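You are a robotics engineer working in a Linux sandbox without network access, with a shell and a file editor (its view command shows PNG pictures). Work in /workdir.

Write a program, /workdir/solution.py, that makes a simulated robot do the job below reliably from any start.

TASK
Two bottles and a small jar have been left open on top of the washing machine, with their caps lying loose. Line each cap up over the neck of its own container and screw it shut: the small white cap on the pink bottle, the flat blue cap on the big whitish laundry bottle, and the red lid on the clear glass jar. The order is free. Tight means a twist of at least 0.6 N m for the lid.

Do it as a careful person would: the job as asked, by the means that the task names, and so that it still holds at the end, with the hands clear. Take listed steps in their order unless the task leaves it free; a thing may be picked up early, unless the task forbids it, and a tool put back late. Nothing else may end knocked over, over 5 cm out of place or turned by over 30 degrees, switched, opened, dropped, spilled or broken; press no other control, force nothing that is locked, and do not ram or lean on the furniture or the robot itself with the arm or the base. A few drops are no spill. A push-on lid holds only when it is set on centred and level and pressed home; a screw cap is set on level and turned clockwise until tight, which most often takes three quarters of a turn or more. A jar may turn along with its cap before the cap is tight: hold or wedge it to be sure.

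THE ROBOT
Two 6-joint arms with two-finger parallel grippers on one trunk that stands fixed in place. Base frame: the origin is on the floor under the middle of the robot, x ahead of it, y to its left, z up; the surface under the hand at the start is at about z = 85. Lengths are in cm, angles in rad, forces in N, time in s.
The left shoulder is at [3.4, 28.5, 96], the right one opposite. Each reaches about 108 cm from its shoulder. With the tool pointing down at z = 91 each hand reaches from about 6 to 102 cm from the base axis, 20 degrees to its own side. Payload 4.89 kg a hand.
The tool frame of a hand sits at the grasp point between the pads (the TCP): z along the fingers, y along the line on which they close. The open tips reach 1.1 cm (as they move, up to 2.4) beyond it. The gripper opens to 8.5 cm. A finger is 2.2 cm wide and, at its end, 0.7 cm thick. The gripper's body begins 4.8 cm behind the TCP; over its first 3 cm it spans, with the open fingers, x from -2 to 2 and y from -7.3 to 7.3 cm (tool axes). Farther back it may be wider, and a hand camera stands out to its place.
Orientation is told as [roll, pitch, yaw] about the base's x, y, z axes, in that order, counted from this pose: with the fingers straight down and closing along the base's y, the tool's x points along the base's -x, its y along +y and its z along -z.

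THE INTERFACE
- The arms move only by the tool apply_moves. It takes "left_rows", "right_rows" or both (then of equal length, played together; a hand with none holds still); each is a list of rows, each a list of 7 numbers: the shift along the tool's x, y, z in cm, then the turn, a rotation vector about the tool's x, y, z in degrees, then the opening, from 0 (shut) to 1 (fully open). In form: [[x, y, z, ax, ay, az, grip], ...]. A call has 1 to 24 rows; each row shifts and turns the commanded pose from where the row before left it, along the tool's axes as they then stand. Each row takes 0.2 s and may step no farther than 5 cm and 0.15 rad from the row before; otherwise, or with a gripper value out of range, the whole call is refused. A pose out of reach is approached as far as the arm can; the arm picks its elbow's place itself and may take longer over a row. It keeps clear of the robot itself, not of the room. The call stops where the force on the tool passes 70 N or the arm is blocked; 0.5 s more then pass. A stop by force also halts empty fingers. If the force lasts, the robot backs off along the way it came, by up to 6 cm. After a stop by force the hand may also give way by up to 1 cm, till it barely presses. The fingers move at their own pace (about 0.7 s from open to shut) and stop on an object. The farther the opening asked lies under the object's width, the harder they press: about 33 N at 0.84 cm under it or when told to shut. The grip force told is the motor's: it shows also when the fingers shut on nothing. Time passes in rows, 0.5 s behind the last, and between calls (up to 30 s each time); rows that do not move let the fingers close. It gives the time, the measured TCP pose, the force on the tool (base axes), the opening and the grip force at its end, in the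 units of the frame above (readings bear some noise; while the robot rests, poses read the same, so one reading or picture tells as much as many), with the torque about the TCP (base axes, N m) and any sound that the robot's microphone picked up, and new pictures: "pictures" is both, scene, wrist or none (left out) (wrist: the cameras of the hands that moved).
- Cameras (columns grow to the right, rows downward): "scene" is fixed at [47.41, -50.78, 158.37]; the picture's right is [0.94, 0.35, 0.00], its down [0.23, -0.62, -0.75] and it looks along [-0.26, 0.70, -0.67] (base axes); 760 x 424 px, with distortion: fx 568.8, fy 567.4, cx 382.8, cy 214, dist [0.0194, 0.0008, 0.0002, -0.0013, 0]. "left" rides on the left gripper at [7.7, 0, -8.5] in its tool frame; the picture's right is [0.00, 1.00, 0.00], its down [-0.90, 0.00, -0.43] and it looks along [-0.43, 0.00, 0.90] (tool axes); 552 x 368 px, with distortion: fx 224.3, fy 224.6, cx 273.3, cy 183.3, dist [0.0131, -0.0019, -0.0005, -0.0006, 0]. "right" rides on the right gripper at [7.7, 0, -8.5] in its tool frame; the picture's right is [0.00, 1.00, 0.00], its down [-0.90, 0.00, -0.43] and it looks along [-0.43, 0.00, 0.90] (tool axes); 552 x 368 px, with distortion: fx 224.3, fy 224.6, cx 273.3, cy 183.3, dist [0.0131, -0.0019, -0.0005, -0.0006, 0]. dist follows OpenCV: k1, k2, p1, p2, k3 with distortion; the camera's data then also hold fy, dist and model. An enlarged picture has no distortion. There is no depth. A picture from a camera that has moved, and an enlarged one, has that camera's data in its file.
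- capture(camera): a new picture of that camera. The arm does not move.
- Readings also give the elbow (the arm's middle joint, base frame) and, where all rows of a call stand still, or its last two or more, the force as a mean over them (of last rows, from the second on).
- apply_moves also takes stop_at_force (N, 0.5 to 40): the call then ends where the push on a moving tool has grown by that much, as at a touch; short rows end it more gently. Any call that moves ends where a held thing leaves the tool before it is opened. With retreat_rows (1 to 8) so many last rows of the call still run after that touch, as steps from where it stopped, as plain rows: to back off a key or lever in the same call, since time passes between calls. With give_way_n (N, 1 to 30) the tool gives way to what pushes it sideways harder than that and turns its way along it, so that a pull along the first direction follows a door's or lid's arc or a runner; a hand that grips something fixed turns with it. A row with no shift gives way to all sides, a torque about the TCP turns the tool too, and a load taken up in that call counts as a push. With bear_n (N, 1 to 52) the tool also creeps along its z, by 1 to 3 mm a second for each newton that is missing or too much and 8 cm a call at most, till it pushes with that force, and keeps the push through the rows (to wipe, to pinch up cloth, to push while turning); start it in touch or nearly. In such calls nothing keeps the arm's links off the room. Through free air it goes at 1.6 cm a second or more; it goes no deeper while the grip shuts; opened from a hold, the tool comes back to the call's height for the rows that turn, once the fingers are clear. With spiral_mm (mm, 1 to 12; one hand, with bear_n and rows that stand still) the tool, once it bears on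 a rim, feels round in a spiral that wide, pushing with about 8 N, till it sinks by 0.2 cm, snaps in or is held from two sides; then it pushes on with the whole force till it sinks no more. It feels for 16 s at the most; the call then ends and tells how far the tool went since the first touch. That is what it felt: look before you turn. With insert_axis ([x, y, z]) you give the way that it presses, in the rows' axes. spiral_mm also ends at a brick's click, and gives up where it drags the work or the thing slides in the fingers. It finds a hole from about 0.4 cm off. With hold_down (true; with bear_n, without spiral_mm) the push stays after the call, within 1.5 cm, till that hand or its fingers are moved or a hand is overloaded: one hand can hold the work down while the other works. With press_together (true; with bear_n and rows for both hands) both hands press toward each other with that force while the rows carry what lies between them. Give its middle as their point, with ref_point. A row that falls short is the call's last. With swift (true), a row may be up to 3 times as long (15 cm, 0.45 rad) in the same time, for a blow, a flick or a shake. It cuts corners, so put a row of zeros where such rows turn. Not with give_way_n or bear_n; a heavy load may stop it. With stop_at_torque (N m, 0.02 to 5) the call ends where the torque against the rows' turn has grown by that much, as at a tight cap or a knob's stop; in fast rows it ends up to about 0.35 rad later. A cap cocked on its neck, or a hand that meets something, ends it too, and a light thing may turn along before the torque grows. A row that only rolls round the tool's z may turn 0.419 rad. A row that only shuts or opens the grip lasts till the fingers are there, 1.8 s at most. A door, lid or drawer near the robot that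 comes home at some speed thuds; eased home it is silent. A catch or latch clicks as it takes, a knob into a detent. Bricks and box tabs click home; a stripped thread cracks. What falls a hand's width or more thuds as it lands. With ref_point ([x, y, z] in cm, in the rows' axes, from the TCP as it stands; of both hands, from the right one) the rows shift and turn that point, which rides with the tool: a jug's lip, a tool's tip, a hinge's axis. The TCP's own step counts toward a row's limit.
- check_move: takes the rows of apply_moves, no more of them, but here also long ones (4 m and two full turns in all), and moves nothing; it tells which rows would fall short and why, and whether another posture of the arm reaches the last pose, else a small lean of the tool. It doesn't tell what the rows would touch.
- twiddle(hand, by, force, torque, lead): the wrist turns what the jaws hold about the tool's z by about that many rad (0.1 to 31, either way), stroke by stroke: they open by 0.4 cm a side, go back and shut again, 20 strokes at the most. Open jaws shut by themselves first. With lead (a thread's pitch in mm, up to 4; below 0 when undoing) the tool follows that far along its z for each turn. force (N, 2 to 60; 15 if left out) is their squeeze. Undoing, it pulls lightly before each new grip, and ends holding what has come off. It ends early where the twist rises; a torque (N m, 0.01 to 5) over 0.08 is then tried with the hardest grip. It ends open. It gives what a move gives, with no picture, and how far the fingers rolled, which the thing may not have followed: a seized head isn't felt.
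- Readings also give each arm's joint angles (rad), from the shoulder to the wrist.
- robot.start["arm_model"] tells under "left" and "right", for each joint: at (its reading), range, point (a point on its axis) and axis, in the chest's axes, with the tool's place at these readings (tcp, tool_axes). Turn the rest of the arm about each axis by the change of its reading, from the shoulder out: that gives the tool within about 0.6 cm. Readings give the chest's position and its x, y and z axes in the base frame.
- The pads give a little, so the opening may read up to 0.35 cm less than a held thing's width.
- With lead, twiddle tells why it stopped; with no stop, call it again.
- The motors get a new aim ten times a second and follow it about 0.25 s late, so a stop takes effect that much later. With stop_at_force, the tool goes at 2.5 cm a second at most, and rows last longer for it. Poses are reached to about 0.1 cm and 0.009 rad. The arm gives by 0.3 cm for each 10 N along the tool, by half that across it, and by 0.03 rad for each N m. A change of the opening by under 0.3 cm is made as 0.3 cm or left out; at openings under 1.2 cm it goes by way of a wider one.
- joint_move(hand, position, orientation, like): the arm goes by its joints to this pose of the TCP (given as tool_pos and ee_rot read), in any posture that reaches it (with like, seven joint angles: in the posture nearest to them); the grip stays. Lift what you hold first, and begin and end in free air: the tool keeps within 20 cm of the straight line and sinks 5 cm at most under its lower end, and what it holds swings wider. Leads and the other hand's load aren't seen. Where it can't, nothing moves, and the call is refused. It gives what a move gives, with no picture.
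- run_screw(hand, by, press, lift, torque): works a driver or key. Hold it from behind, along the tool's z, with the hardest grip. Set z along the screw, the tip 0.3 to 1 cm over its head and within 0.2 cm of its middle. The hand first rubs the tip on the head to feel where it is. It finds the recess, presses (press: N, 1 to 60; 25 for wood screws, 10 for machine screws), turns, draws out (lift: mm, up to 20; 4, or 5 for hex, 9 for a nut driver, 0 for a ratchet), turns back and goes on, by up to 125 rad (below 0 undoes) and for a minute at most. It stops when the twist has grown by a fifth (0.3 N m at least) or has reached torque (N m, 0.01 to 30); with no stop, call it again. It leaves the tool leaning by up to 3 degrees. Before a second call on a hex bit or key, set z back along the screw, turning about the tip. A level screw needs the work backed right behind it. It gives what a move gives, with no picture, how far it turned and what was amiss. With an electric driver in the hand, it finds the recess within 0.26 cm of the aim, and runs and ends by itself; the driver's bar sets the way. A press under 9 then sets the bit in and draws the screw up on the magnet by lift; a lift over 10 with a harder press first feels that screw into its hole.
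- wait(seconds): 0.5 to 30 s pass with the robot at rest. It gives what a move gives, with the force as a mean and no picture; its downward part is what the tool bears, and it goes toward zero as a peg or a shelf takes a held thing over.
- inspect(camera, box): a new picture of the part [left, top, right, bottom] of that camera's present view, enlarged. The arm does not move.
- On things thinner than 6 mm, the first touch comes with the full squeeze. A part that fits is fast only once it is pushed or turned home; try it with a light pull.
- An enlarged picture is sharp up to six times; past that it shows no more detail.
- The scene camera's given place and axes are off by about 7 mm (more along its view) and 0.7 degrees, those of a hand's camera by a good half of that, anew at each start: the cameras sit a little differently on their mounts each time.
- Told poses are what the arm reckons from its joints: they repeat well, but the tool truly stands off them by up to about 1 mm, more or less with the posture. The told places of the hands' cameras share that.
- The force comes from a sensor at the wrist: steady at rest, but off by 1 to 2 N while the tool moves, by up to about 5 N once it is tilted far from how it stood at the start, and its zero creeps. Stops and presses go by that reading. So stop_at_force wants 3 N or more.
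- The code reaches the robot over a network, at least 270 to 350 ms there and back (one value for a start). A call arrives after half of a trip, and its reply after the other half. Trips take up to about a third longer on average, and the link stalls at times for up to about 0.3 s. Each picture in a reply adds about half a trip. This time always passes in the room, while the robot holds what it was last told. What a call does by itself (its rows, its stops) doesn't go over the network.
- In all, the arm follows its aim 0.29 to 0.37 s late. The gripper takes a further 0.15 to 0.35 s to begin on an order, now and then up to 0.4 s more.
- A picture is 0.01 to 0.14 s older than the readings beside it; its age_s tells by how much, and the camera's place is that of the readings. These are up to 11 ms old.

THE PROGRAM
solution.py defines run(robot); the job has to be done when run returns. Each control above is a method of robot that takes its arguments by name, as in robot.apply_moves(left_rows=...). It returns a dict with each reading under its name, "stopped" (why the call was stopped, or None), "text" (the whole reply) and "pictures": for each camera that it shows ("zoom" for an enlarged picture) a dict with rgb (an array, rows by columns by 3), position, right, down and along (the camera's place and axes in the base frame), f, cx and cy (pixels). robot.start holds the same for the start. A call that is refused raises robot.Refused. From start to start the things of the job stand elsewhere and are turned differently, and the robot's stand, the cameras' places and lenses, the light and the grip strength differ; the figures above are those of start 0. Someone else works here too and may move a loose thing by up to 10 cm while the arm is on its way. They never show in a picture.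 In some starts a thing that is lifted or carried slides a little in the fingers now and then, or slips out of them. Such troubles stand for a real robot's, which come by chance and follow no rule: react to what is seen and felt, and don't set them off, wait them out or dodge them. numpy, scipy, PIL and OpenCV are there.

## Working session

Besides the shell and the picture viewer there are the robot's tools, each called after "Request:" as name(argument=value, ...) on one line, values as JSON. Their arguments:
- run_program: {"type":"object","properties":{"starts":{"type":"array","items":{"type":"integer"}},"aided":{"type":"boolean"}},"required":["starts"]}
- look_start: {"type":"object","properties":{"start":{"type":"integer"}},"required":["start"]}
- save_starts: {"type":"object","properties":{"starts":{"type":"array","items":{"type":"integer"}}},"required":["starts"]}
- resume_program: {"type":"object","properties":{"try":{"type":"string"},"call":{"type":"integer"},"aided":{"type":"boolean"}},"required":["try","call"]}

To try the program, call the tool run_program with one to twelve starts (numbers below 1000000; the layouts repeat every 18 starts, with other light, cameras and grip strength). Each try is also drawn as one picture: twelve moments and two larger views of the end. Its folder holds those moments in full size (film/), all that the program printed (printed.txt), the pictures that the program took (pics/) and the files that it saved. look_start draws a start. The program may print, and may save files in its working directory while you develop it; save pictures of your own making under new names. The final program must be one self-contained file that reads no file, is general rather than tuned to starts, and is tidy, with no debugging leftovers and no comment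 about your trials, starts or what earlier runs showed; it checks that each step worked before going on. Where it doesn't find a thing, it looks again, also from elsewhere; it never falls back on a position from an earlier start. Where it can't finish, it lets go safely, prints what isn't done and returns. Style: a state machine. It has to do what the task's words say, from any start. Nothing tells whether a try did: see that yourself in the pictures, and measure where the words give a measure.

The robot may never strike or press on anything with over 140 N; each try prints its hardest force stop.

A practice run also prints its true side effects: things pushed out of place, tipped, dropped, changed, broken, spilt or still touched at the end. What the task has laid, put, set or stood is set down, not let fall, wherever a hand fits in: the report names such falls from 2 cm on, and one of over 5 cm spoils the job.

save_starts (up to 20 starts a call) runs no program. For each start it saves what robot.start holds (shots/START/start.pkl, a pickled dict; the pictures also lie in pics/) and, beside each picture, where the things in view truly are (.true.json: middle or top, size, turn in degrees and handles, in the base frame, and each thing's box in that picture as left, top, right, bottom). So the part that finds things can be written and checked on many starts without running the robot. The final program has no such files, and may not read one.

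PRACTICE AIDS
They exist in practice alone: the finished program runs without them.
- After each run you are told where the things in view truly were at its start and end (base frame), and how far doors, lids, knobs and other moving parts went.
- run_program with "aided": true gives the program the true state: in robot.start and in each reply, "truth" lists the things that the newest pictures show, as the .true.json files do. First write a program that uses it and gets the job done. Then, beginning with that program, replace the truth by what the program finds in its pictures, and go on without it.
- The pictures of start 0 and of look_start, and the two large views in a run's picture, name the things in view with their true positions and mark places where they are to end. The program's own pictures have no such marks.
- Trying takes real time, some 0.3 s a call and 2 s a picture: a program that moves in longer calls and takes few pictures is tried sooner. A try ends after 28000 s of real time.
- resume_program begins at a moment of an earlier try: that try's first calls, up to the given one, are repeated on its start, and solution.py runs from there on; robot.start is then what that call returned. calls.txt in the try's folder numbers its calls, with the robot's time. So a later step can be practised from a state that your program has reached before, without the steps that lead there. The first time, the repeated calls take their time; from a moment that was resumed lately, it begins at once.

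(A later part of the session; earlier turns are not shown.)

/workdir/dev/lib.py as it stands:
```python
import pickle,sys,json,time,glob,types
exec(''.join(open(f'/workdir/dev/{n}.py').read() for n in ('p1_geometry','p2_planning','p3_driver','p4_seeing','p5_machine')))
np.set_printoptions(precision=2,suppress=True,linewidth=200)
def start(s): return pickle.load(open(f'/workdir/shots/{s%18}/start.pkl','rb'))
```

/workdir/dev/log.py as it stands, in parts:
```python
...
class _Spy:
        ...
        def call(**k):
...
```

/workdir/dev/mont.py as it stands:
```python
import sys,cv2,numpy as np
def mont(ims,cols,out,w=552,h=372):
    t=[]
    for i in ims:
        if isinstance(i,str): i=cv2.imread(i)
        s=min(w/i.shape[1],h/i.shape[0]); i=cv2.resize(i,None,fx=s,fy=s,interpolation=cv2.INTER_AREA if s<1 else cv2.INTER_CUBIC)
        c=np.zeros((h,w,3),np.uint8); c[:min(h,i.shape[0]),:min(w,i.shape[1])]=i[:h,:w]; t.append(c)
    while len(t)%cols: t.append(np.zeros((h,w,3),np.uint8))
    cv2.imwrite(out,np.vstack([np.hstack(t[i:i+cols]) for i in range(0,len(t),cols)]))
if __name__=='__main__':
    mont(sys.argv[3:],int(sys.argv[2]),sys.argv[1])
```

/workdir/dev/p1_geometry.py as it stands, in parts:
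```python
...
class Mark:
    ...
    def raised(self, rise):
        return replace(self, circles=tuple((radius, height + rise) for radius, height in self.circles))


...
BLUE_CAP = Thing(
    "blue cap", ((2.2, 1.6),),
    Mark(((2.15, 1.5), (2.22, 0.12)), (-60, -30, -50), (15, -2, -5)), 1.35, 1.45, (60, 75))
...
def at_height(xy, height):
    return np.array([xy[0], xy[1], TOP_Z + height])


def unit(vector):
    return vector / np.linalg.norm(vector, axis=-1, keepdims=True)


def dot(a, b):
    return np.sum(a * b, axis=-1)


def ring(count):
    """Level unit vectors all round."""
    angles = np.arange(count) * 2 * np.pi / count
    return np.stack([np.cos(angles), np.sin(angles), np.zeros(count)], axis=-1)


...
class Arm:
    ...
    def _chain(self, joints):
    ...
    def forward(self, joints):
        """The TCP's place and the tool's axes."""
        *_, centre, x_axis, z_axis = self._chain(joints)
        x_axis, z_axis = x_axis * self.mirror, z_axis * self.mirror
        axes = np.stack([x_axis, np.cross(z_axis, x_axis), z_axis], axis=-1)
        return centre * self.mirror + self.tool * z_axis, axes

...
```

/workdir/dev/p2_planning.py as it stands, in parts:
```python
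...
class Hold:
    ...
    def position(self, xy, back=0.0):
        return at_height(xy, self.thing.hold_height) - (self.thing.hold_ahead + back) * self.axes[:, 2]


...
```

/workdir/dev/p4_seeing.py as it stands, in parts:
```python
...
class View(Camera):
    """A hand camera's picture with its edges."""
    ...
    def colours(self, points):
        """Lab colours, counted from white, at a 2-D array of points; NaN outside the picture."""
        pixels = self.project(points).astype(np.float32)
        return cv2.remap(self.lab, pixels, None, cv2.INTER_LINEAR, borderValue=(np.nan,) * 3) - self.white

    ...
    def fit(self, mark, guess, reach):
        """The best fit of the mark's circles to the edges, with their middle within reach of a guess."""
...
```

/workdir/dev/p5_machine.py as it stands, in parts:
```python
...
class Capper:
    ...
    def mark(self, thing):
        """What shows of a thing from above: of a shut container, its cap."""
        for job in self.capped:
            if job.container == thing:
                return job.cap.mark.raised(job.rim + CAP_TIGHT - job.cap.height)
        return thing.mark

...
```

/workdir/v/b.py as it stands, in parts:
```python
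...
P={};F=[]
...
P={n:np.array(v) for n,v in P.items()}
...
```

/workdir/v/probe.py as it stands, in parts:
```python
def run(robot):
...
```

```bash
cd /workdir; cat >> v/b.py <<'EOF'
print('-----')
a=A['left']
def bg(J):
    _, elbow_at, fore_end, *_ = a._chain(J); position, axes = a.forward(J)
    bulges = (position[..., None, :] + a.BULGES[:, :3] @ np.swapaxes(axes, -1, -2))
    offsets, forearm = bulges - fore_end[..., None, :], unit(elbow_at - fore_end)[..., None, :]
    return np.linalg.norm(offsets - np.maximum(dot(offsets, forearm), 0)[..., None] * forearm, axis=-1)-a.BULGES[:,3]
G=np.array([bg(f['J']) for f in B if f['mast']>5.2 and f['upper']>4 and f['allows']]); print(np.sort(G.min(1))); print(G.argmin(1)); print(np.sort(G[:,3:].min(1)));print(np.sort(G[:,0]))
for f in O:
    if min(f['ll'],f['lh'],f['hh'])>1.9: print(f['short'],f['J'],{k:f[k] for k in('ll','lh','hh','fore','upper')})
for lo in np.arange(2.4,2.85,.05):
    m=(P['swing']>lo)&(P['swing']<lo+.05)&P['allows']; print(round(lo,2),m.sum(),np.sort(P['fore'][m])[:3])
EOF
python3 v/b.py runs/014_start1/chk.pkl | sed -n '/-----/,$p' | cut -c1-420
```

```text
-----
[6.   6.02 6.02 6.05 6.07 6.11 6.14 6.15 6.16 6.17 6.17 6.23 6.26 6.28 6.3  6.32 6.42 6.45 6.45 6.48 6.49 6.49 6.55 6.57 6.58 6.6  6.64 6.66 6.81 6.95]
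[3 4 3 3 4 4 4 4 4 4 3 4 4 3 4 3 4 3 3 3 3 3 3 4 3 3 3 4 4 4]
[6.   6.02 6.02 6.05 6.07 6.11 6.14 6.15 6.16 6.17 6.17 6.23 6.26 6.28 6.3  6.32 6.42 6.45 6.45 6.48 6.49 6.49 6.55 6.57 6.58 6.6  6.64 6.66 6.81 6.95]
[7.45 7.45 7.6  7.6  7.69 7.75 7.86 7.87 7.88 7.94 8.15 8.25 8.25 8.26 8.33 8.33 8.34 8.36 8.38 8.39 8.4  8.43 8.44 8.45 8.46 8.52 8.52 8.56 8.59 8.59]
0.5 [1.14 0.35 1.43 1.83 2.46 1.38] {'ll': 3.7, 'lh': 9.8, 'hh': 24.5, 'fore': 3.7, 'upper': 27.4}
0.9 [1.12 0.21 1.5  0.84 2.68 2.34] {'ll': 3.2, 'lh': 14.3, 'hh': 39.3, 'fore': 1.5, 'upper': 27.8}
1.3 [ 1.17  0.23  1.85  2.37  2.43 -1.73] {'ll': 2.0, 'lh': 9.4, 'hh': 30.5, 'fore': 4.3, 'upper': 26.1}
0.4 [ 1.13  0.31  1.11  0.52  2.44 -0.45] {'ll': 3.3, 'lh': 11.3, 'hh': 38.4, 'fore': -1.0, 'upper': 26.7}
2.1 [ 1.19 -0.01  1.89  1.7   2.66  1.63] {'ll': 3.7, 'lh': 13.5, 'hh': 41.5, 'fore': 2.5, 'upper': 25.4}
2.5 [ 1.19  0.57  1.02  0.74  2.75 -0.68] {'ll': 2.0, 'lh': 8.9, 'hh': 24.4, 'fore': -2.2, 'upper': 28.0}
0.6 [ 1.09  0.7   1.57  1.29  2.81 -0.58] {'ll': 5.2, 'lh': 16.1, 'hh': 35.5, 'fore': -2.8, 'upper': 27.4}
0.9 [ 0.44 -0.2   1.97  1.77  1.57  0.77] {'ll': 11.4, 'lh': 2.1, 'hh': 3.2, 'fore': 10.3, 'upper': 24.3}
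2.4 150 [2.25 2.28 2.31]
2.45 134 [2.34 2.44 2.46]
2.5 92 [2.19 2.21 2.23]
2.55 50 [1.78 2.01 2.06]
2.6 30 [1.85 2.03 2.06]
2.65 14 [1.85 1.88 1.94]
2.7 0 []
2.75 0 []
2.8 0 []
2.85 0 []
```

```bash
cd /workdir/runs/011_start5; c(){ sed -e 's/F=\[[^]]*\] T=\[[^]]*\]//' -e "s/\['hardest.*//" | cut -c1-200; }; awk '/#303 shift/,/!!/' log.txt | c; echo; awk '/#192 cap jar/,/LET_GO/' log.txt | sed -e "s/\['hardest.*//" -e "s/, 'hardest.*//"| cut -c1-230; cd ../011_start1; echo; grep -B8 "does not lie level" log.txt | c | head -24
```

```text
  t=490 #303 shift jar l az-105 dip65 [53.4  8.2]->[35.4  8.2] [] cpu=4
HOLD
  #304 t=498.1 l n=16  p=[49.84, 15.89, 96.98] yaw=-105  w=8.53 
  #305 t=499.6 l n=3  p=[54.33, 11.82, 95.18] yaw=-105  w=8.53 
  !! Trouble('the jar is not where it was')

  t=285 #192 cap jar l az-75 dip24u [53.5  8.1]->[45.9 10.9] [135, 75] cpu=1
HOLD
  #193 t=291.1 l n=22  p=[42.28, 16.0, 104.78] yaw=105 F=[4.9, -2.1, 1.1] T=[0.31, 0.39, -0.55] w=8.53 
  #194 t=293.2 l n=6  p=[51.4, 15.95, 90.71] yaw=104 F=[4.5, -1.6, 0.9] T=[0.24, 0.34, -0.51] w=8.53 
  #195 inspect {'camera': 'left', 'box': [217, 97, 339, 219]}
     find r=2.71 h=4.65 guess=[53.46  8.13] -> [53.45  8.06] cover=0.91 scale=0.997 ok
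  #196 t=298.2 l n=17 {'stop_at_force': 12} p=[53.33, 8.89, 87.48] yaw=105 F=[5.1, -1.8, 0.5] T=[0.2, 0.37, -0.58] w=8.53 
  #197 t=300.6 l n=1  p=[53.32, 8.9, 87.47] yaw=105 F=[5.1, -1.4, 0.8] T=[0.22, 0.4, -0.58] w=6.19 
CARRY
  #198 t=302.1 l n=3  p=[53.34, 8.9, 87.83] yaw=105 F=[5.8, -1.5, -0.3] T=[0.24, 0.43, -0.68] w=6.19 
     truth jar [53.5, 8.1, 88.3] yaw 92.0 tilt 1
  #199 t=304.9 l n=9  p=[45.77, 11.72, 87.9] yaw=105 F=[5.3, -2.0, -0.1] T=[0.29, 0.39, -0.6] w=6.19 
     truth jar [46.0, 10.9, 88.4] yaw 92.0 tilt 1
  #200 t=306.5 l n=3  p=[45.79, 11.67, 87.49] yaw=106 F=[5.5, -1.9, 0.5] T=[0.23, 0.42, -0.63] w=6.19 
     truth jar [46.0, 10.9, 88.0] yaw 92.0 tilt 0
  #201 t=308.0 l n=1  p=[45.78, 11.67, 87.49] yaw=106 F=[5.2, -1.5, 0.7] T=[0.21, 0.4, -0.59] w=8.53 
  #202 t=310.4 l n=1  p=[45.79, 11.68, 87.5] yaw=106 F=[5.1, -1.4, 1.0] T=[0.24, 0.39, -0.57] w=6.19 
  #203 inspect {'camera': 'left', 'box': [176, 114, 392, 329]}
     find r=2.71 h=4.65 guess=[45.9  10.88] -> [45.9  10.81] cover=1.00 scale=0.999 ok
FETCH
  #204 t=312.6 r n=1  p=[28.02, -26.06, 124.02] yaw=35 F=[-0.3, 0.0, -1.1] T=[0.0, -0.05, -0.03] w=7.45 
  #205 t=316.5 r n=15  p=[44.01, -9.99, 90.27] yaw=90 F=[-0.4, -0.4, 0.0] T=[0.06, -0.04, 0.0] w=7.45 
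  #206 inspect {'camera': 'right', 'box': [198, 141, 340, 282]}
     find r=2.67 h=1.30 guess=[44.   -9.97] -> [ 43.89 -10.1 ] cover=0.99 scale=0.989 ok
  #207 t=318.4 r n=1  p=[43.92, -10.0, 90.31] yaw=90 F=[-0.3, -0.3, 0.1] T=[0.04, -0.02, 0.0] w=7.45 
  #208 t=319.6 r n=1  p=[43.9, -10.09, 90.3] yaw=90 F=[-0.3, -0.2, 0.0] T=[0.01, -0.03, 0.0] w=7.45 
  #209 t=321.9 r n=7 {'stop_at_force': 8} p=[43.92, -10.16, 87.31] yaw=90 F=[-0.1, -0.2, 0.3] T=[0.03, 0.0, 0.01] w=7.45 
  #210 t=324.3 r n=1  p=[43.92, -10.17, 87.33] yaw=90 F=[-0.2, -0.1, 0.3] T=[0.0, -0.01, 0.0] w=5.36 
     truth red [43.9, -10.0, 85.7] yaw -90.0 tilt 0
  #211 t=325.8 r n=3  p=[43.89, -10.07, 90.26] yaw=90 F=[-0.3, -0.1, -0.5] T=[0.01, -0.02, -0.02] w=5.36 
     truth red [43.8, -9.9, 88.6] yaw -90.0 tilt 0
SET_ON
  #212 t=328.0 r n=5  p=[34.82, -10.11, 98.16] yaw=90 F=[-0.1, 0.2, -0.4] T=[-0.03, 0.01, -0.02] w=5.36 
     truth red [34.8, -9.9, 96.5] yaw -90.0 tilt 0
  #213 t=330.7 r n=9  p=[45.92, 10.82, 101.69] yaw=135 F=[-0.1, -0.2, -0.2] T=[0.02, 0.0, 0.0] w=5.36 
     truth red [45.8, 11.0, 100.0] yaw -44.0 tilt 0
  #214 t=332.3 r n=3  p=[45.86, 10.83, 95.68] yaw=135 F=[-0.2, 0.0, -0.1] T=[-0.01, -0.02, -0.01] w=5.36 
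     truth red [45.7, 10.9, 94.0] yaw -44.0 tilt 0
  #215 inspect {'camera': 'right', 'box': [203, 158, 334, 290]}
     find r=2.67 h=9.65 guess=[45.86 10.83] -> [45.6  10.76] cover=0.97 scale=0.983 ok
  #216 t=334.3 r n=2  p=[46.12, 10.82, 94.26] yaw=135 F=[-0.3, 0.0, -0.1] T=[-0.01, -0.03, -0.01] w=5.36 
     truth red [46.0, 11.0, 92.6] yaw -45.0 tilt 0
  #217 t=335.5 r n=1  p=[46.14, 10.8, 94.28] yaw=135 F=[-0.6, -0.1, -0.1] T=[0.0, -0.06, -0.02] w=5.36 
  #218 t=338.0 r n=8 {'stop_at_force': 4} p=[46.09, 10.79, 92.66] yaw=135 F=[0.6, 0.2, 0.0] T=[-0.03, 0.15, -0.03] w=5.36 STOP stopped in row 8 (right hand): the force on the tool changed by as muc 
     truth red [46.0, 10.9, 91.0] yaw -44.0 tilt 0
RUN_DOWN
  #219 t=339.6 r n=1  p=[46.09, 10.8, 92.66] yaw=135 F=[0.1, 0.0, -0.2] T=[-0.01, 0.02, 0.0] w=6.62 
  #220 t=340.7 r n=1  p=[45.91, 10.81, 92.67] yaw=135 F=[-0.1, 0.1, -0.3] T=[-0.03, 0.01, 0.0] w=6.62 
  #221 t=341.8 r n=1  p=[45.82, 10.71, 92.57] yaw=135 F=[0.0, 0.2, -0.2] T=[-0.03, 0.02, -0.01] w=6.62 
  #222 t=344.0 r n=1  p=[45.94, 10.79, 92.71] yaw=135 F=[3.8, 2.9, 0.5] T=[0.21, 0.12, -0.01] w=5.36 
  #223 t=346.5 r n=8 {'bear_n': 8, 'stop_at_torque': 0.25} p=[45.93, 10.79, 92.64] yaw=75 F=[4.7, 3.0, 5.4] T=[0.09, -0.14, 0.06] w=5.36 
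   turned 60
RUN_DOWN
  #224 t=348.9 r n=1  p=[46.0, 10.86, 92.65] yaw=75 F=[0.0, 0.3, -0.4] T=[-0.06, 0.02, 0.0] w=6.62 
  #225 t=351.6 r n=9  p=[45.62, 10.55, 92.14] yaw=135 F=[0.0, 0.3, -0.2] T=[-0.05, 0.03, 0.0] w=6.62 
  #226 t=352.8 r n=1  p=[45.82, 10.76, 92.59] yaw=135 F=[-0.5, 0.2, -0.4] T=[-0.03, -0.06, -0.01] w=6.62 
  #227 t=355.5 r n=1  p=[45.92, 10.85, 92.68] yaw=135 F=[1.9, 2.5, 0.8] T=[0.01, -0.23, -0.02] w=5.4 
  #228 t=358.1 r n=8 {'bear_n': 8, 'stop_at_torque': 0.25} p=[45.97, 10.86, 92.6] yaw=75 F=[2.0, 2.1, 6.9] T=[-0.1, 0.06, 0.05] w=5.4 
   turned 121
RUN_DOWN
  #229 t=360.0 r n=1  p=[46.01, 10.89, 92.61] yaw=75 F=[-0.1, 0.0, -0.6] T=[-0.02, 0.0, 0.0] w=6.59 
  #230 t=362.8 r n=9  p=[45.7, 10.6, 92.07] yaw=135 F=[-0.3, 0.0, -0.1] T=[-0.02, -0.03, -0.01] w=6.59 
  #231 t=363.9 r n=1  p=[45.81, 10.72, 92.54] yaw=135 F=[-0.4, -0.1, -0.3] T=[0.01, -0.05, -0.01] w=6.59 
  #232 t=366.3 r n=1  p=[45.92, 10.79, 92.64] yaw=135 F=[2.6, 2.6, 1.1] T=[0.0, -0.15, -0.01] w=5.4 
  #233 t=368.9 r n=8 {'bear_n': 8, 'stop_at_torque': 0.25} p=[45.97, 10.81, 92.56] yaw=75 F=[1.4, 2.2, 8.9] T=[-0.17, -0.14, 0.04] w=5.4 
     truth red [45.9, 10.8, 90.8] yaw 135.0 tilt 0
   turned 180
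RUN_DOWN
  #234 t=371.3 r n=1  p=[46.02, 10.86, 92.56] yaw=75 F=[-0.1, -0.1, -0.3] T=[0.0, 0.0, -0.01] w=6.59 
  #235 t=374.0 r n=9  p=[45.63, 10.58, 92.05] yaw=135 F=[-0.1, 0.5, -0.1] T=[-0.08, -0.01, 0.0] w=6.59 
  #236 t=375.2 r n=1  p=[45.83, 10.8, 92.41] yaw=135 F=[-0.2, 0.0, -0.4] T=[-0.03, 0.01, 0.0] w=6.59 
  #237 t=377.7 r n=1  p=[45.91, 10.85, 92.54] yaw=135 F=[1.9, 3.0, 1.2] T=[-0.15, -0.22, -0.02] w=5.36 
  #238 t=380.2 r n=8 {'bear_n': 8, 'stop_at_torque': 0.25} p=[45.98, 10.87, 92.46] yaw=75 F=[2.1, 2.3, 7.0] T=[-0.12, 0.08, 0.04] w=5.36 
   turned 240
RUN_DOWN
  #239 t=382.6 r n=1  p=[46.03, 10.92, 92.46] yaw=75 F=[-0.4, 0.1, -0.3] T=[-0.03, -0.03, -0.01] w=6.62 
  #240 t=385.3 r n=9  p=[45.59, 10.61, 91.97] yaw=135 F=[-0.1, 0.0, -0.2] T=[-0.03, 0.03, 0.0] w=6.62 
  #241 t=386.5 r n=1  p=[45.91, 10.73, 92.33] yaw=135 F=[-0.2, 0.0, -0.2] T=[-0.02, -0.01, -0.03] w=6.62 
  #242 t=387.6 r n=1  p=[45.77, 10.71, 92.39] yaw=135 F=[0.2, 0.6, -0.3] T=[-0.11, 0.06, -0.02] w=6.62 
  #243 t=390.0 r n=1  p=[45.89, 10.83, 92.48] yaw=135 F=[2.4, 2.9, 0.7] T=[0.12, -0.18, -0.02] w=5.4 
  #244 t=391.6 r n=8 {'bear_n': 8, 'stop_at_torque': 0.25} p=[45.93, 10.88, 92.48] yaw=120 F=[-0.1, 1.9, 0.2] T=[0.0, -0.07, -0.34] w=5.4 STOP stopped in row 4 (right hand): the torque grew by the amount asked; th 
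   turned 254
TIGHTEN
  #245 t=393.1 r n=1  p=[45.92, 10.87, 92.48] yaw=121 F=[-0.3, 0.0, -0.3] T=[-0.01, -0.04, 0.0] w=6.59 
  #246 t=394.4 r n=2  p=[45.83, 10.68, 92.35] yaw=135 F=[-0.2, 0.1, -0.2] T=[-0.03, -0.01, 0.0] w=6.59 
  #247 t=396.6 r n=1  p=[45.88, 10.71, 92.42] yaw=135 F=[2.8, 2.7, 1.8] T=[0.05, -0.02, 0.0] w=5.36 
     truth jar [45.8, 10.8, 88.0] yaw 91.0 tilt 0
  #248 t=400.2 r n=20 {'bear_n': 8, 'stop_at_torque': 0.78} p=[45.9, 10.75, 92.41] yaw=117 F=[0.5, 3.2, -0.2] T=[0.04, 0.04, -0.31] w=5.36 STOP stopped in row 9 (right hand): the torque grew by the amount asked; th 
   turned 272
LET_GO

     truth blue [37.9, 21.0, 88.8] yaw -90.0 tilt 0
SET_ON
  #84 t=111.2 l n=20  p=[49.89, 1.9, 112.04] yaw=127  w=4.32
     truth blue [49.8, 1.9, 110.4] yaw 52.0 tilt 0
  #85 t=112.7 l n=3  p=[49.31, -5.19, 109.25] yaw=128  w=4.32
     truth blue [49.2, -5.2, 107.8] yaw 51.0 tilt 0
  #86 inspect {'camera': 'left', 'box': [210, 155, 333, 278]}
     find r=2.15 h=23.30 guess=[49.31 -5.19] -> [49.16 -4.93] cover=0.88 scale=1.036 NO
  !! Trouble('the blue cap does not lie level in the fingers')
--
     truth blue [39.2, 30.3, 88.8] yaw -128.0 tilt 180
SET_ON
  #133 t=198.3 l n=18  p=[50.07, 2.06, 111.95] yaw=127  w=4.28
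     truth blue [50.0, 2.1, 110.3] yaw 0.0 tilt 180
  #134 t=199.9 l n=3  p=[49.58, -5.01, 109.33] yaw=127  w=4.28
     truth blue [49.5, -5.0, 107.7] yaw 0.0 tilt 180
  #135 inspect {'camera': 'left', 'box': [210, 155, 333, 278]}
     find r=2.15 h=23.36 guess=[49.58 -5.01] -> [49.49 -4.85] cover=0.82 scale=1.015 NO
  !! Trouble('the blue cap does not lie level in the fingers')
```

```bash
cd /workdir/runs/011_start1; ls pics | grep png | tr '\n' ' ' | cut -c1-200; echo; grep -n "truth blue\|truth white" log.txt | cut -c1-100 | head -40; sed -n '/#125 /,/#133 /p' log.txt | cut -c1-150
```

```text
000_left.png 000_right.png 000_scene.png 005_right.png 006_zoom.png 007_zoom.png 008_zoom.png 009_zoom.png 010_zoom.png 011_zoom.png 012_zoom.png 013_zoom.png 014_zoom.png 016_zoom.png 017_left.png 01

7:     truth blue [38.0, 20.9, 85.8] yaw -90.0 tilt 0
8:     truth white [38.0, 5.9, 85.8] yaw -90.0 tilt 0
151:     truth blue [37.9, 21.0, 88.8] yaw -90.0 tilt 0
154:     truth blue [49.8, 1.9, 110.4] yaw 52.0 tilt 0
156:     truth blue [49.2, -5.2, 107.8] yaw 51.0 tilt 0
164:     truth blue [28.9, 36.4, 124.7] yaw -103.0 tilt 19
166:     truth blue [28.3, 36.0, 124.1] yaw -110.0 tilt 20
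168:     truth blue [39.2, 30.3, 85.8] yaw -127.0 tilt 180
237:     truth blue [39.2, 30.3, 88.8] yaw -128.0 tilt 180
240:     truth blue [50.0, 2.1, 110.3] yaw 0.0 tilt 180
242:     truth blue [49.5, -5.0, 107.7] yaw 0.0 tilt 180
250:     truth blue [29.2, 36.0, 123.1] yaw -150.0 tilt 161
252:     truth blue [28.5, 35.5, 122.6] yaw -157.0 tilt 160
368:     truth white [37.9, 6.0, 88.9] yaw -90.0 tilt 1
784:     truth white [41.7, 10.2, 85.8] yaw 102.0 tilt 180
786:     truth white [41.8, 10.2, 88.8] yaw 102.0 tilt 180
789:     truth white [41.7, 10.2, 94.8] yaw 102.0 tilt 180
791:     truth white [41.8, 19.1, 102.8] yaw -85.0 tilt 180
793:     truth white [47.1, 29.0, 102.6] yaw -85.0 tilt 180
797:     truth white [47.2, 28.9, 101.3] yaw -86.0 tilt 180
800:     truth white [47.1, 28.9, 100.6] yaw -86.0 tilt 180
802:     truth white [46.9, 28.2, 100.6] yaw -86.0 tilt 180
804:     truth white [47.0, 29.1, 102.2] yaw -86.0 tilt 180
810:     truth white [27.8, -10.3, 125.1] yaw 101.0 tilt 161
812:     truth white [26.6, -11.6, 124.5] yaw 94.0 tilt 160
814:     truth white [28.4, -25.7, 122.3] yaw 93.0 tilt 160
816:     truth white [38.7, -15.0, 85.8] yaw -177.0 tilt 0
940:     truth white [38.6, -15.0, 88.8] yaw -176.0 tilt 1
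943:     truth white [38.0, -12.0, 95.2] yaw -176.0 tilt 1
945:     truth white [38.6, -6.1, 102.7] yaw -176.0 tilt 1
947:     truth white [47.3, 29.2, 102.7] yaw -46.0 tilt 1
951:     truth white [47.0, 28.9, 101.3] yaw -46.0 tilt 1
953:     truth white [47.0, 28.9, 99.7] yaw -46.0 tilt 0
959:     truth white [47.1, 29.0, 99.5] yaw 135.0 tilt 0
1170:     truth white [47.2, 27.0, 99.5] yaw 42.0 tilt 8
1175:     truth white [47.0, 29.0, 99.4] yaw 41.0 tilt 0
  #125 t=180.1 l n=1  p=[47.82, -7.64, 113.82] yaw=-120 F=[0.3, -0.8, 0.5] T=[0.11, 0.05, 0.0] w=6.44
  #126 t=184.5 l n=17  p=[39.12, 30.55, 90.67] yaw=-0 F=[0.4, -0.9, 0.8] T=[0.14, 0.05, 0.01] w=6.44
  #127 inspect {'camera': 'left', 'box': [205, 136, 338, 269]}
     find r=2.15 h=1.50 guess=[39.05 30.54] -> [39.03 30.38] cover=0.97 scale=1.007 ok
  #128 t=186.2 l n=1  p=[39.05, 30.44, 90.46] yaw=0 F=[0.6, -0.2, 1.2] T=[0.03, 0.07, -0.02] w=6.44
  #129 t=187.4 l n=1  p=[39.04, 30.43, 90.47] yaw=-0 F=[0.4, -0.4, 0.5] T=[0.05, 0.04, -0.02] w=6.44
  #130 t=189.7 l n=7 {'stop_at_force': 8} p=[39.01, 30.33, 87.45] yaw=0 F=[0.0, -0.5, 0.3] T=[0.07, 0.0, -0.01] w=6.44
  #131 t=192.1 l n=1  p=[39.01, 30.33, 87.47] yaw=0 F=[0.4, -0.6, 0.4] T=[0.1, 0.07, 0.0] w=4.28
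  #132 t=193.7 l n=3  p=[38.97, 30.33, 90.43] yaw=-0 F=[-0.1, -0.1, -0.2] T=[0.02, -0.02, -0.02] w=4.28
     truth blue [39.2, 30.3, 88.8] yaw -128.0 tilt 180
SET_ON
  #133 t=198.3 l n=18  p=[50.07, 2.06, 111.95] yaw=127 F=[-0.1, -0.3, -0.5] T=[0.05, -0.01, -0.02] w=4.28
```

```bash
cd /workdir/runs/011_start1; sed -n '1160,1178p' log.txt | cut -c1-170; grep -n "#216 " -A3 log.txt | cut -c1-200; sed -n '770,800p' log.txt | grep "inspect\|find" | cut -c1-140; ls pics/08*png pics/12*png pics/13*png pics/46*png| tr '\n' ' '
```

```text
  #693 inspect {'camera': 'right', 'box': [49, 93, 111, 155]}
     find r=2.15 h=1.50 guess=[73.5 -8. ] -> [71.52 -7.85] cover=0.16 scale=1.017 NO
  #694 t=1123.0 r n=20  p=[28.1, -26.06, 123.92] yaw=35 F=[-0.3, 0.4, -0.3] T=[0.01, -0.09, -0.05] w=8.52 ['hardest press of base, trunk or arm so far: 65 N', 'stops so f
   {'dosin': [70.02, -7.72], 'jar': [46.33, 13.28], 'red l': [36.89, -6.93], 'pink ': [46.76, 29.06], 'laund': [49.47, -4.92]} [ 25.75 -17.75]
CHOOSE
  t=1123 #694 cap jar l az-150 dip24u [46.3 13.3]->[46.3 13.3] [60, 0] cpu=2
HOLD
  #695 t=1127.5 l n=7  p=[37.93, 30.01, 112.01] yaw=-30 F=[0.7, 0.5, 0.2] T=[-0.07, 0.12, -0.03] w=8.52 ['hardest press of base, trunk or arm so far: 65 N', 'stops so far
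  #696 t=1131.4 l n=15  p=[44.52, 17.31, 97.87] yaw=41 F=[-5.0, -4.9, 44.7] T=[4.17, -0.91, 0.01] w=8.56 ['hardest press of base, trunk or arm so far: 65 N', 'stops so fa
     truth pink [47.1, 27.9, 92.6] yaw 69.0 tilt 7
     truth white [47.2, 27.0, 99.5] yaw 42.0 tilt 8
  !! Trouble('the left hand did not get to its place (it fell short)')
RECOVER
  #697 t=1135.2 l n=15  p=[28.62, 31.43, 110.59] yaw=-19 F=[0.3, -0.5, 0.2] T=[0.07, 0.06, -0.01] w=8.52 ["left hand out of reach, approached as far as the arm can: row 1
     truth pink [47.0, 29.0, 92.4] yaw 69.0 tilt 0
     truth white [47.0, 29.0, 99.4] yaw 41.0 tilt 0
  !! Trouble('the left hand did not get to its place (it fell short)')
RECOVER
  #698 t=1136.4 l n=5  p=[28.65, 31.65, 111.0] yaw=-19 F=[0.5, -0.6, 0.0] T=[0.07, 0.08, -0.01] w=8.52 ["left hand out of reach, approached as far as the arm can: row 1 (
370:  #216 t=352.3 r n=24  p=[38.5, 12.74, 100.39] yaw=167 F=[-0.1, 0.4, 0.0] T=[-0.03, -0.03, 0.0] w=0.76 STOP stopped in row 18 (right hand): the held thing left the tool; the comm ['heard: thud']
371-  !! Trouble('the right hand did not get to its place (stopped in row 18 (right hand): the held thing left the tool; the commanded pose is now the measured one)')
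372-RECOVER
373-  #217 t=353.9 l n=1  p=[46.27, 28.52, 92.98] yaw=15 F=[1.0, 2.2, -0.7] T=[-0.07, -0.02, -0.28] w=8.08
  #452 inspect {'camera': 'right', 'box': [215, 84, 330, 199]}
     find r=1.21 h=14.80 guess=[47.04 28.91] -> [47.12 29.04] cover=0.91 scale=0.986 ok
  #456 inspect {'camera': 'right', 'box': [204, 139, 345, 280]}
     find r=1.55 h=1.55 guess=[41.73 10.27] -> [41.72 10.22] cover=0.94 scale=1.007 ok
  #465 inspect {'camera': 'right', 'box': [209, 157, 340, 288]}
     find r=1.55 h=18.37 guess=[47.07 29.05] -> [47.06 29.28] cover=0.98 scale=1.012 ok
pics/081_zoom.png pics/087_zoom.png pics/120_zoom.png pics/121_zoom.png pics/122_left.png pics/123_zoom.png pics/124_zoom.png pics/125_zoom.png pics/126_zoom.png pics/129_left.png pics/130_zoom.png pics/131_zoom.png pics/132_zoom.png pics/135_left.png pics/136_zoom.png pics/460_zoom.png pics/462_right.png pics/463_zoom.png pics/464_zoom.png pics/465_zoom.png pics/466_zoom.png pics/467_zoom.png pics/469_right.png 
```

```bash
cd /workdir; grep "#696 \|#695 " runs/011_start1/log.txt; cat > dev/pic.py <<'EOF'
"""pic.py rundir out.png cols call... : montage of the pictures of these calls"""
import sys,glob,re,subprocess
d=sys.argv[1]; calls=[int(m[1]) for l in open(d+'/log.txt') for m in [re.match(r'  #(\d+) (inspect|capture)',l)] if m]
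files=sorted((f for f in glob.glob(d+'/pics/*.png') if '/000_' not in f),key=lambda f:int(f.split('/')[-1].split('_')[0]))
M=dict(zip(calls,files))
if __name__=='__main__': subprocess.run(['python3','/workdir/dev/mont.py',sys.argv[2],sys.argv[3]]+[M[int(c)] for c in sys.argv[4:]]); print(len(calls),len(files))
EOF
python3 dev/pic.py runs/011_start1 v/m.png 3 86 127 135 456 465 452; grep -n "find r=2.15 h=1.50" runs/011_start1/log.txt | head -3
```

```text
  #695 t=1127.5 l n=7  p=[37.93, 30.01, 112.01] yaw=-30 F=[0.7, 0.5, 0.2] T=[-0.07, 0.12, -0.03] w=8.52 ['hardest press of base, trunk or arm so far: 65 N', 'stops so far: 4']
  #696 t=1131.4 l n=15  p=[44.52, 17.31, 97.87] yaw=41 F=[-5.0, -4.9, 44.7] T=[4.17, -0.91, 0.01] w=8.56 ['hardest press of base, trunk or arm so far: 65 N', 'stops so far: 4']
415 415
21:     find r=2.15 h=1.50 guess=[37.25 21.25] -> [37.31 21.42] cover=1.00 scale=1.019 ok
23:     find r=2.15 h=1.50 guess=[69. -8.] -> [69.15 -8.2 ] cover=0.13 scale=0.993 NO
42:     find r=2.15 h=1.50 guess=[37.31 21.42] -> [37.64 21.19] cover=0.99 scale=0.990 ok
```

View /workdir/v/m.png

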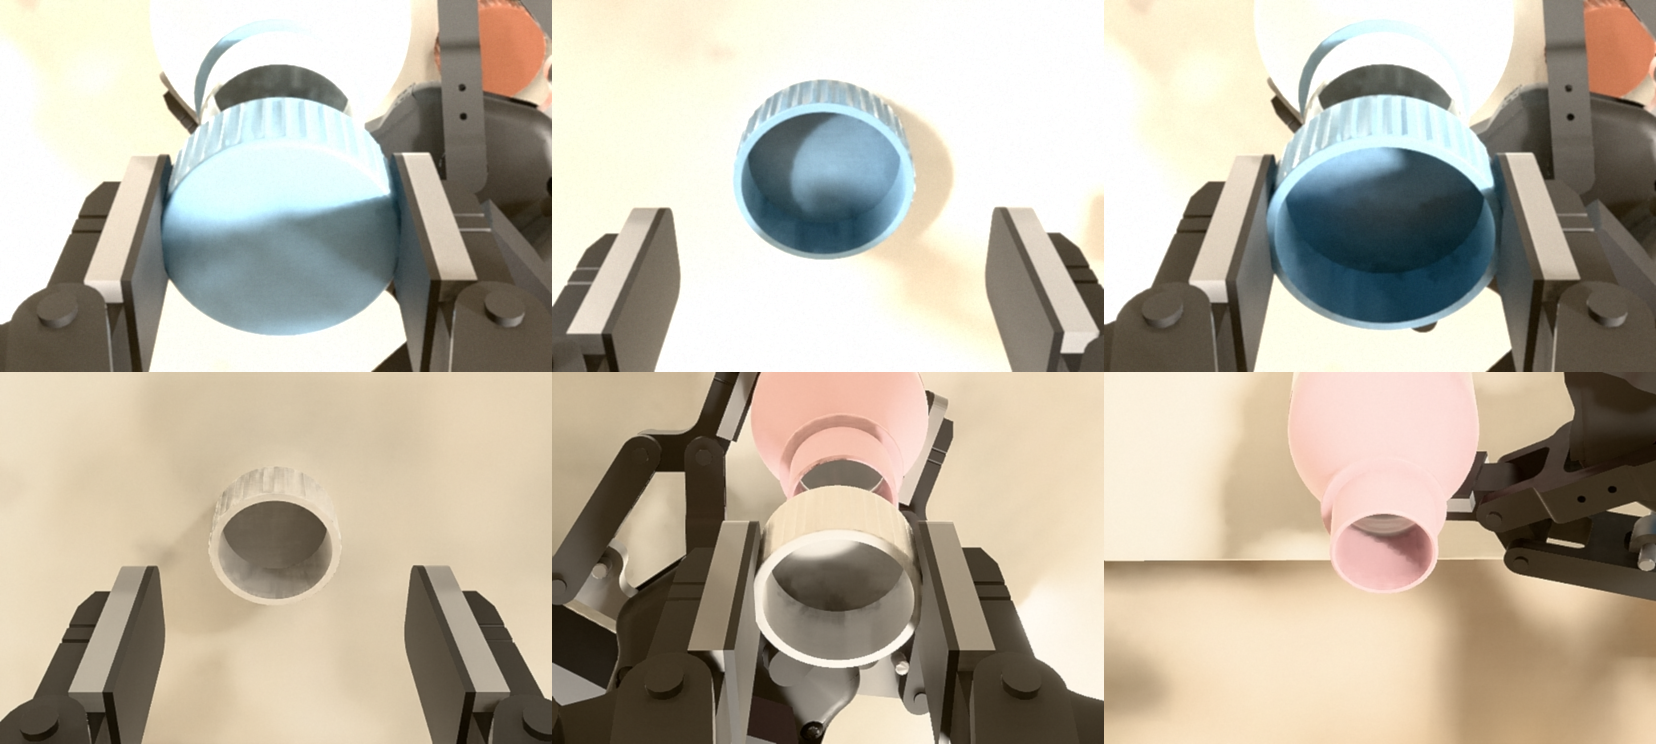

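```bash
cd /workdir; cat >> dev/lib.py <<'EOF'
import re
from PIL import Image
def run_pics(d):
    calls=[(int(m[1]),m[2]) for l in open(d+'/log.txt') for m in [re.match(r"  #(\d+) (?:inspect|capture) \{'camera': '(\w+)",l)] if m]
    files=sorted((f for f in glob.glob(d+'/pics/*.png') if '/000_' not in f),key=lambda f:int(f.split('/')[-1].split('_')[0]))
    return {c:(h,f) for (c,h),f in zip(calls,files)}
def load_pic(f):
    p=json.load(open(f[:-4]+'.json')); p['rgb']=np.array(Image.open(f).convert('RGB')); return p
EOF
cat > v/a.py <<'EOF'
exec(open('dev/lib.py').read())
M=run_pics('runs/011_start1'); h,f=M[86]; v=View(h,load_pic(f),np.zeros(6)); m=BLUE_CAP.mark.raised(21.8)
s=v.fit(m,np.array([49.3,-5.2]),1.2); print(s.xy,v.white,v.colours((at_height(s.xy,m.height)+.55*2.15*ring(16))[None])[0])
EOF
python3 v/a.py; grep -B1 "find r=1.81" runs/011_start4/log.txt | grep -v "^--" | cut -c1-120 | paste - - | head -20
```

```text
[49.38 -5.27] [99.25 -1.46  0.49] [[ -1.95 -10.59  -4.2 ]
 [-25.15  -6.11 -13.  ]
 [-46.02  -5.03  -4.94]
 [-36.22  -4.7   -7.49]
 [-38.29  -4.33  -4.95]
 [-39.07  -4.44  -4.92]
 [-38.63  -4.26  -5.44]
 [-40.    -4.23  -4.85]
 [-38.89  -4.79  -6.23]
 [-49.2   -4.13  -3.92]
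 [-53.03  -4.76  -2.95]
 [-48.36  -5.54  -4.91]
 [ -1.84  -9.39  -4.2 ]
 [ -1.59  -7.37  -3.72]
 [ -1.18  -7.05  -3.41]
 [ -1.14  -6.89  -3.26]]
  #6 inspect {'camera': 'right', 'box': [318, 161, 380, 223]}	     find r=1.81 h=19.80 guess=[34.75 -6.  ] -> [35.42 -6.25] cover=0.49 scale=1.021 NO
  #27 inspect {'camera': 'left', 'box': [195, 205, 257, 267]}	     find r=1.81 h=19.80 guess=[34.75 -6.  ] -> [32.4  -4.28] cover=0.21 scale=1.010 NO
  #28 inspect {'camera': 'left', 'box': [47, 110, 109, 172]}	     find r=1.81 h=19.80 guess=[14.   13.75] -> [12.53 13.54] cover=0.37 scale=1.007 NO
  #38 inspect {'camera': 'left', 'box': [87, 72, 159, 144]}	     find r=1.81 h=19.80 guess=[60.5  -1.75] -> [60.59 -1.74] cover=1.00 scale=1.013 ok
  #39 inspect {'camera': 'left', 'box': [171, 127, 233, 189]}	     find r=1.81 h=19.80 guess=[53.25  6.75] -> [53.28  6.8 ] cover=1.00 scale=0.989 ok
  #49 inspect {'camera': 'right', 'box': [175, 131, 237, 193]}	     find r=1.81 h=19.80 guess=[53.28  6.8 ] -> [53.57  5.54] cover=1.00 scale=1.017 ok
  #58 inspect {'camera': 'right', 'box': [302, 158, 364, 220]}	     find r=1.81 h=19.80 guess=[53.57  5.54] -> [55.15  7.18] cover=0.19 scale=1.003 NO
  #133 inspect {'camera': 'right', 'box': [318, 160, 380, 222]}	     find r=1.81 h=19.80 guess=[35.  -6.5] -> [35.55 -6.6 ] cover=0.49 scale=0.985 NO
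  #141 inspect {'camera': 'left', 'box': [17, 113, 86, 181]}	     find r=1.81 h=19.80 guess=[20.  7.] -> [19.54  9.37] cover=0.35 scale=0.989 NO
  #146 inspect {'camera': 'left', 'box': [298, 168, 360, 230]}	     find r=1.81 h=19.80 guess=[53.29  6.02] -> [55.15  3.76] cover=0.13 scale=0.997 NO
  #147 inspect {'camera': 'left', 'box': [196, 207, 258, 269]}	     find r=1.81 h=19.80 guess=[35.  -6.5] -> [32.58 -6.05] cover=0.11 scale=1.010 NO
  #148 inspect {'camera': 'left', 'box': [102, 150, 164, 212]}	     find r=1.81 h=19.80 guess=[20.  7.] -> [21.39  7.91] cover=0.09 scale=1.006 NO
  #152 inspect {'camera': 'left', 'box': [167, 123, 231, 187]}	     find r=1.81 h=19.80 guess=[53.29  6.02] -> [53.09  6.38] cover=1.00 scale=0.973 ok
  #157 inspect {'camera': 'right', 'box': [211, 79, 330, 198]}	     find r=1.81 h=19.80 guess=[53.09  6.38] -> [52.63  4.89] cover=0.38 scale=0.997 NO
  #159 inspect {'camera': 'right', 'box': [214, 79, 332, 197]}	     find r=1.81 h=19.80 guess=[53.09  6.38] -> [51.57  5.41] cover=0.08 scale=0.996 NO
```

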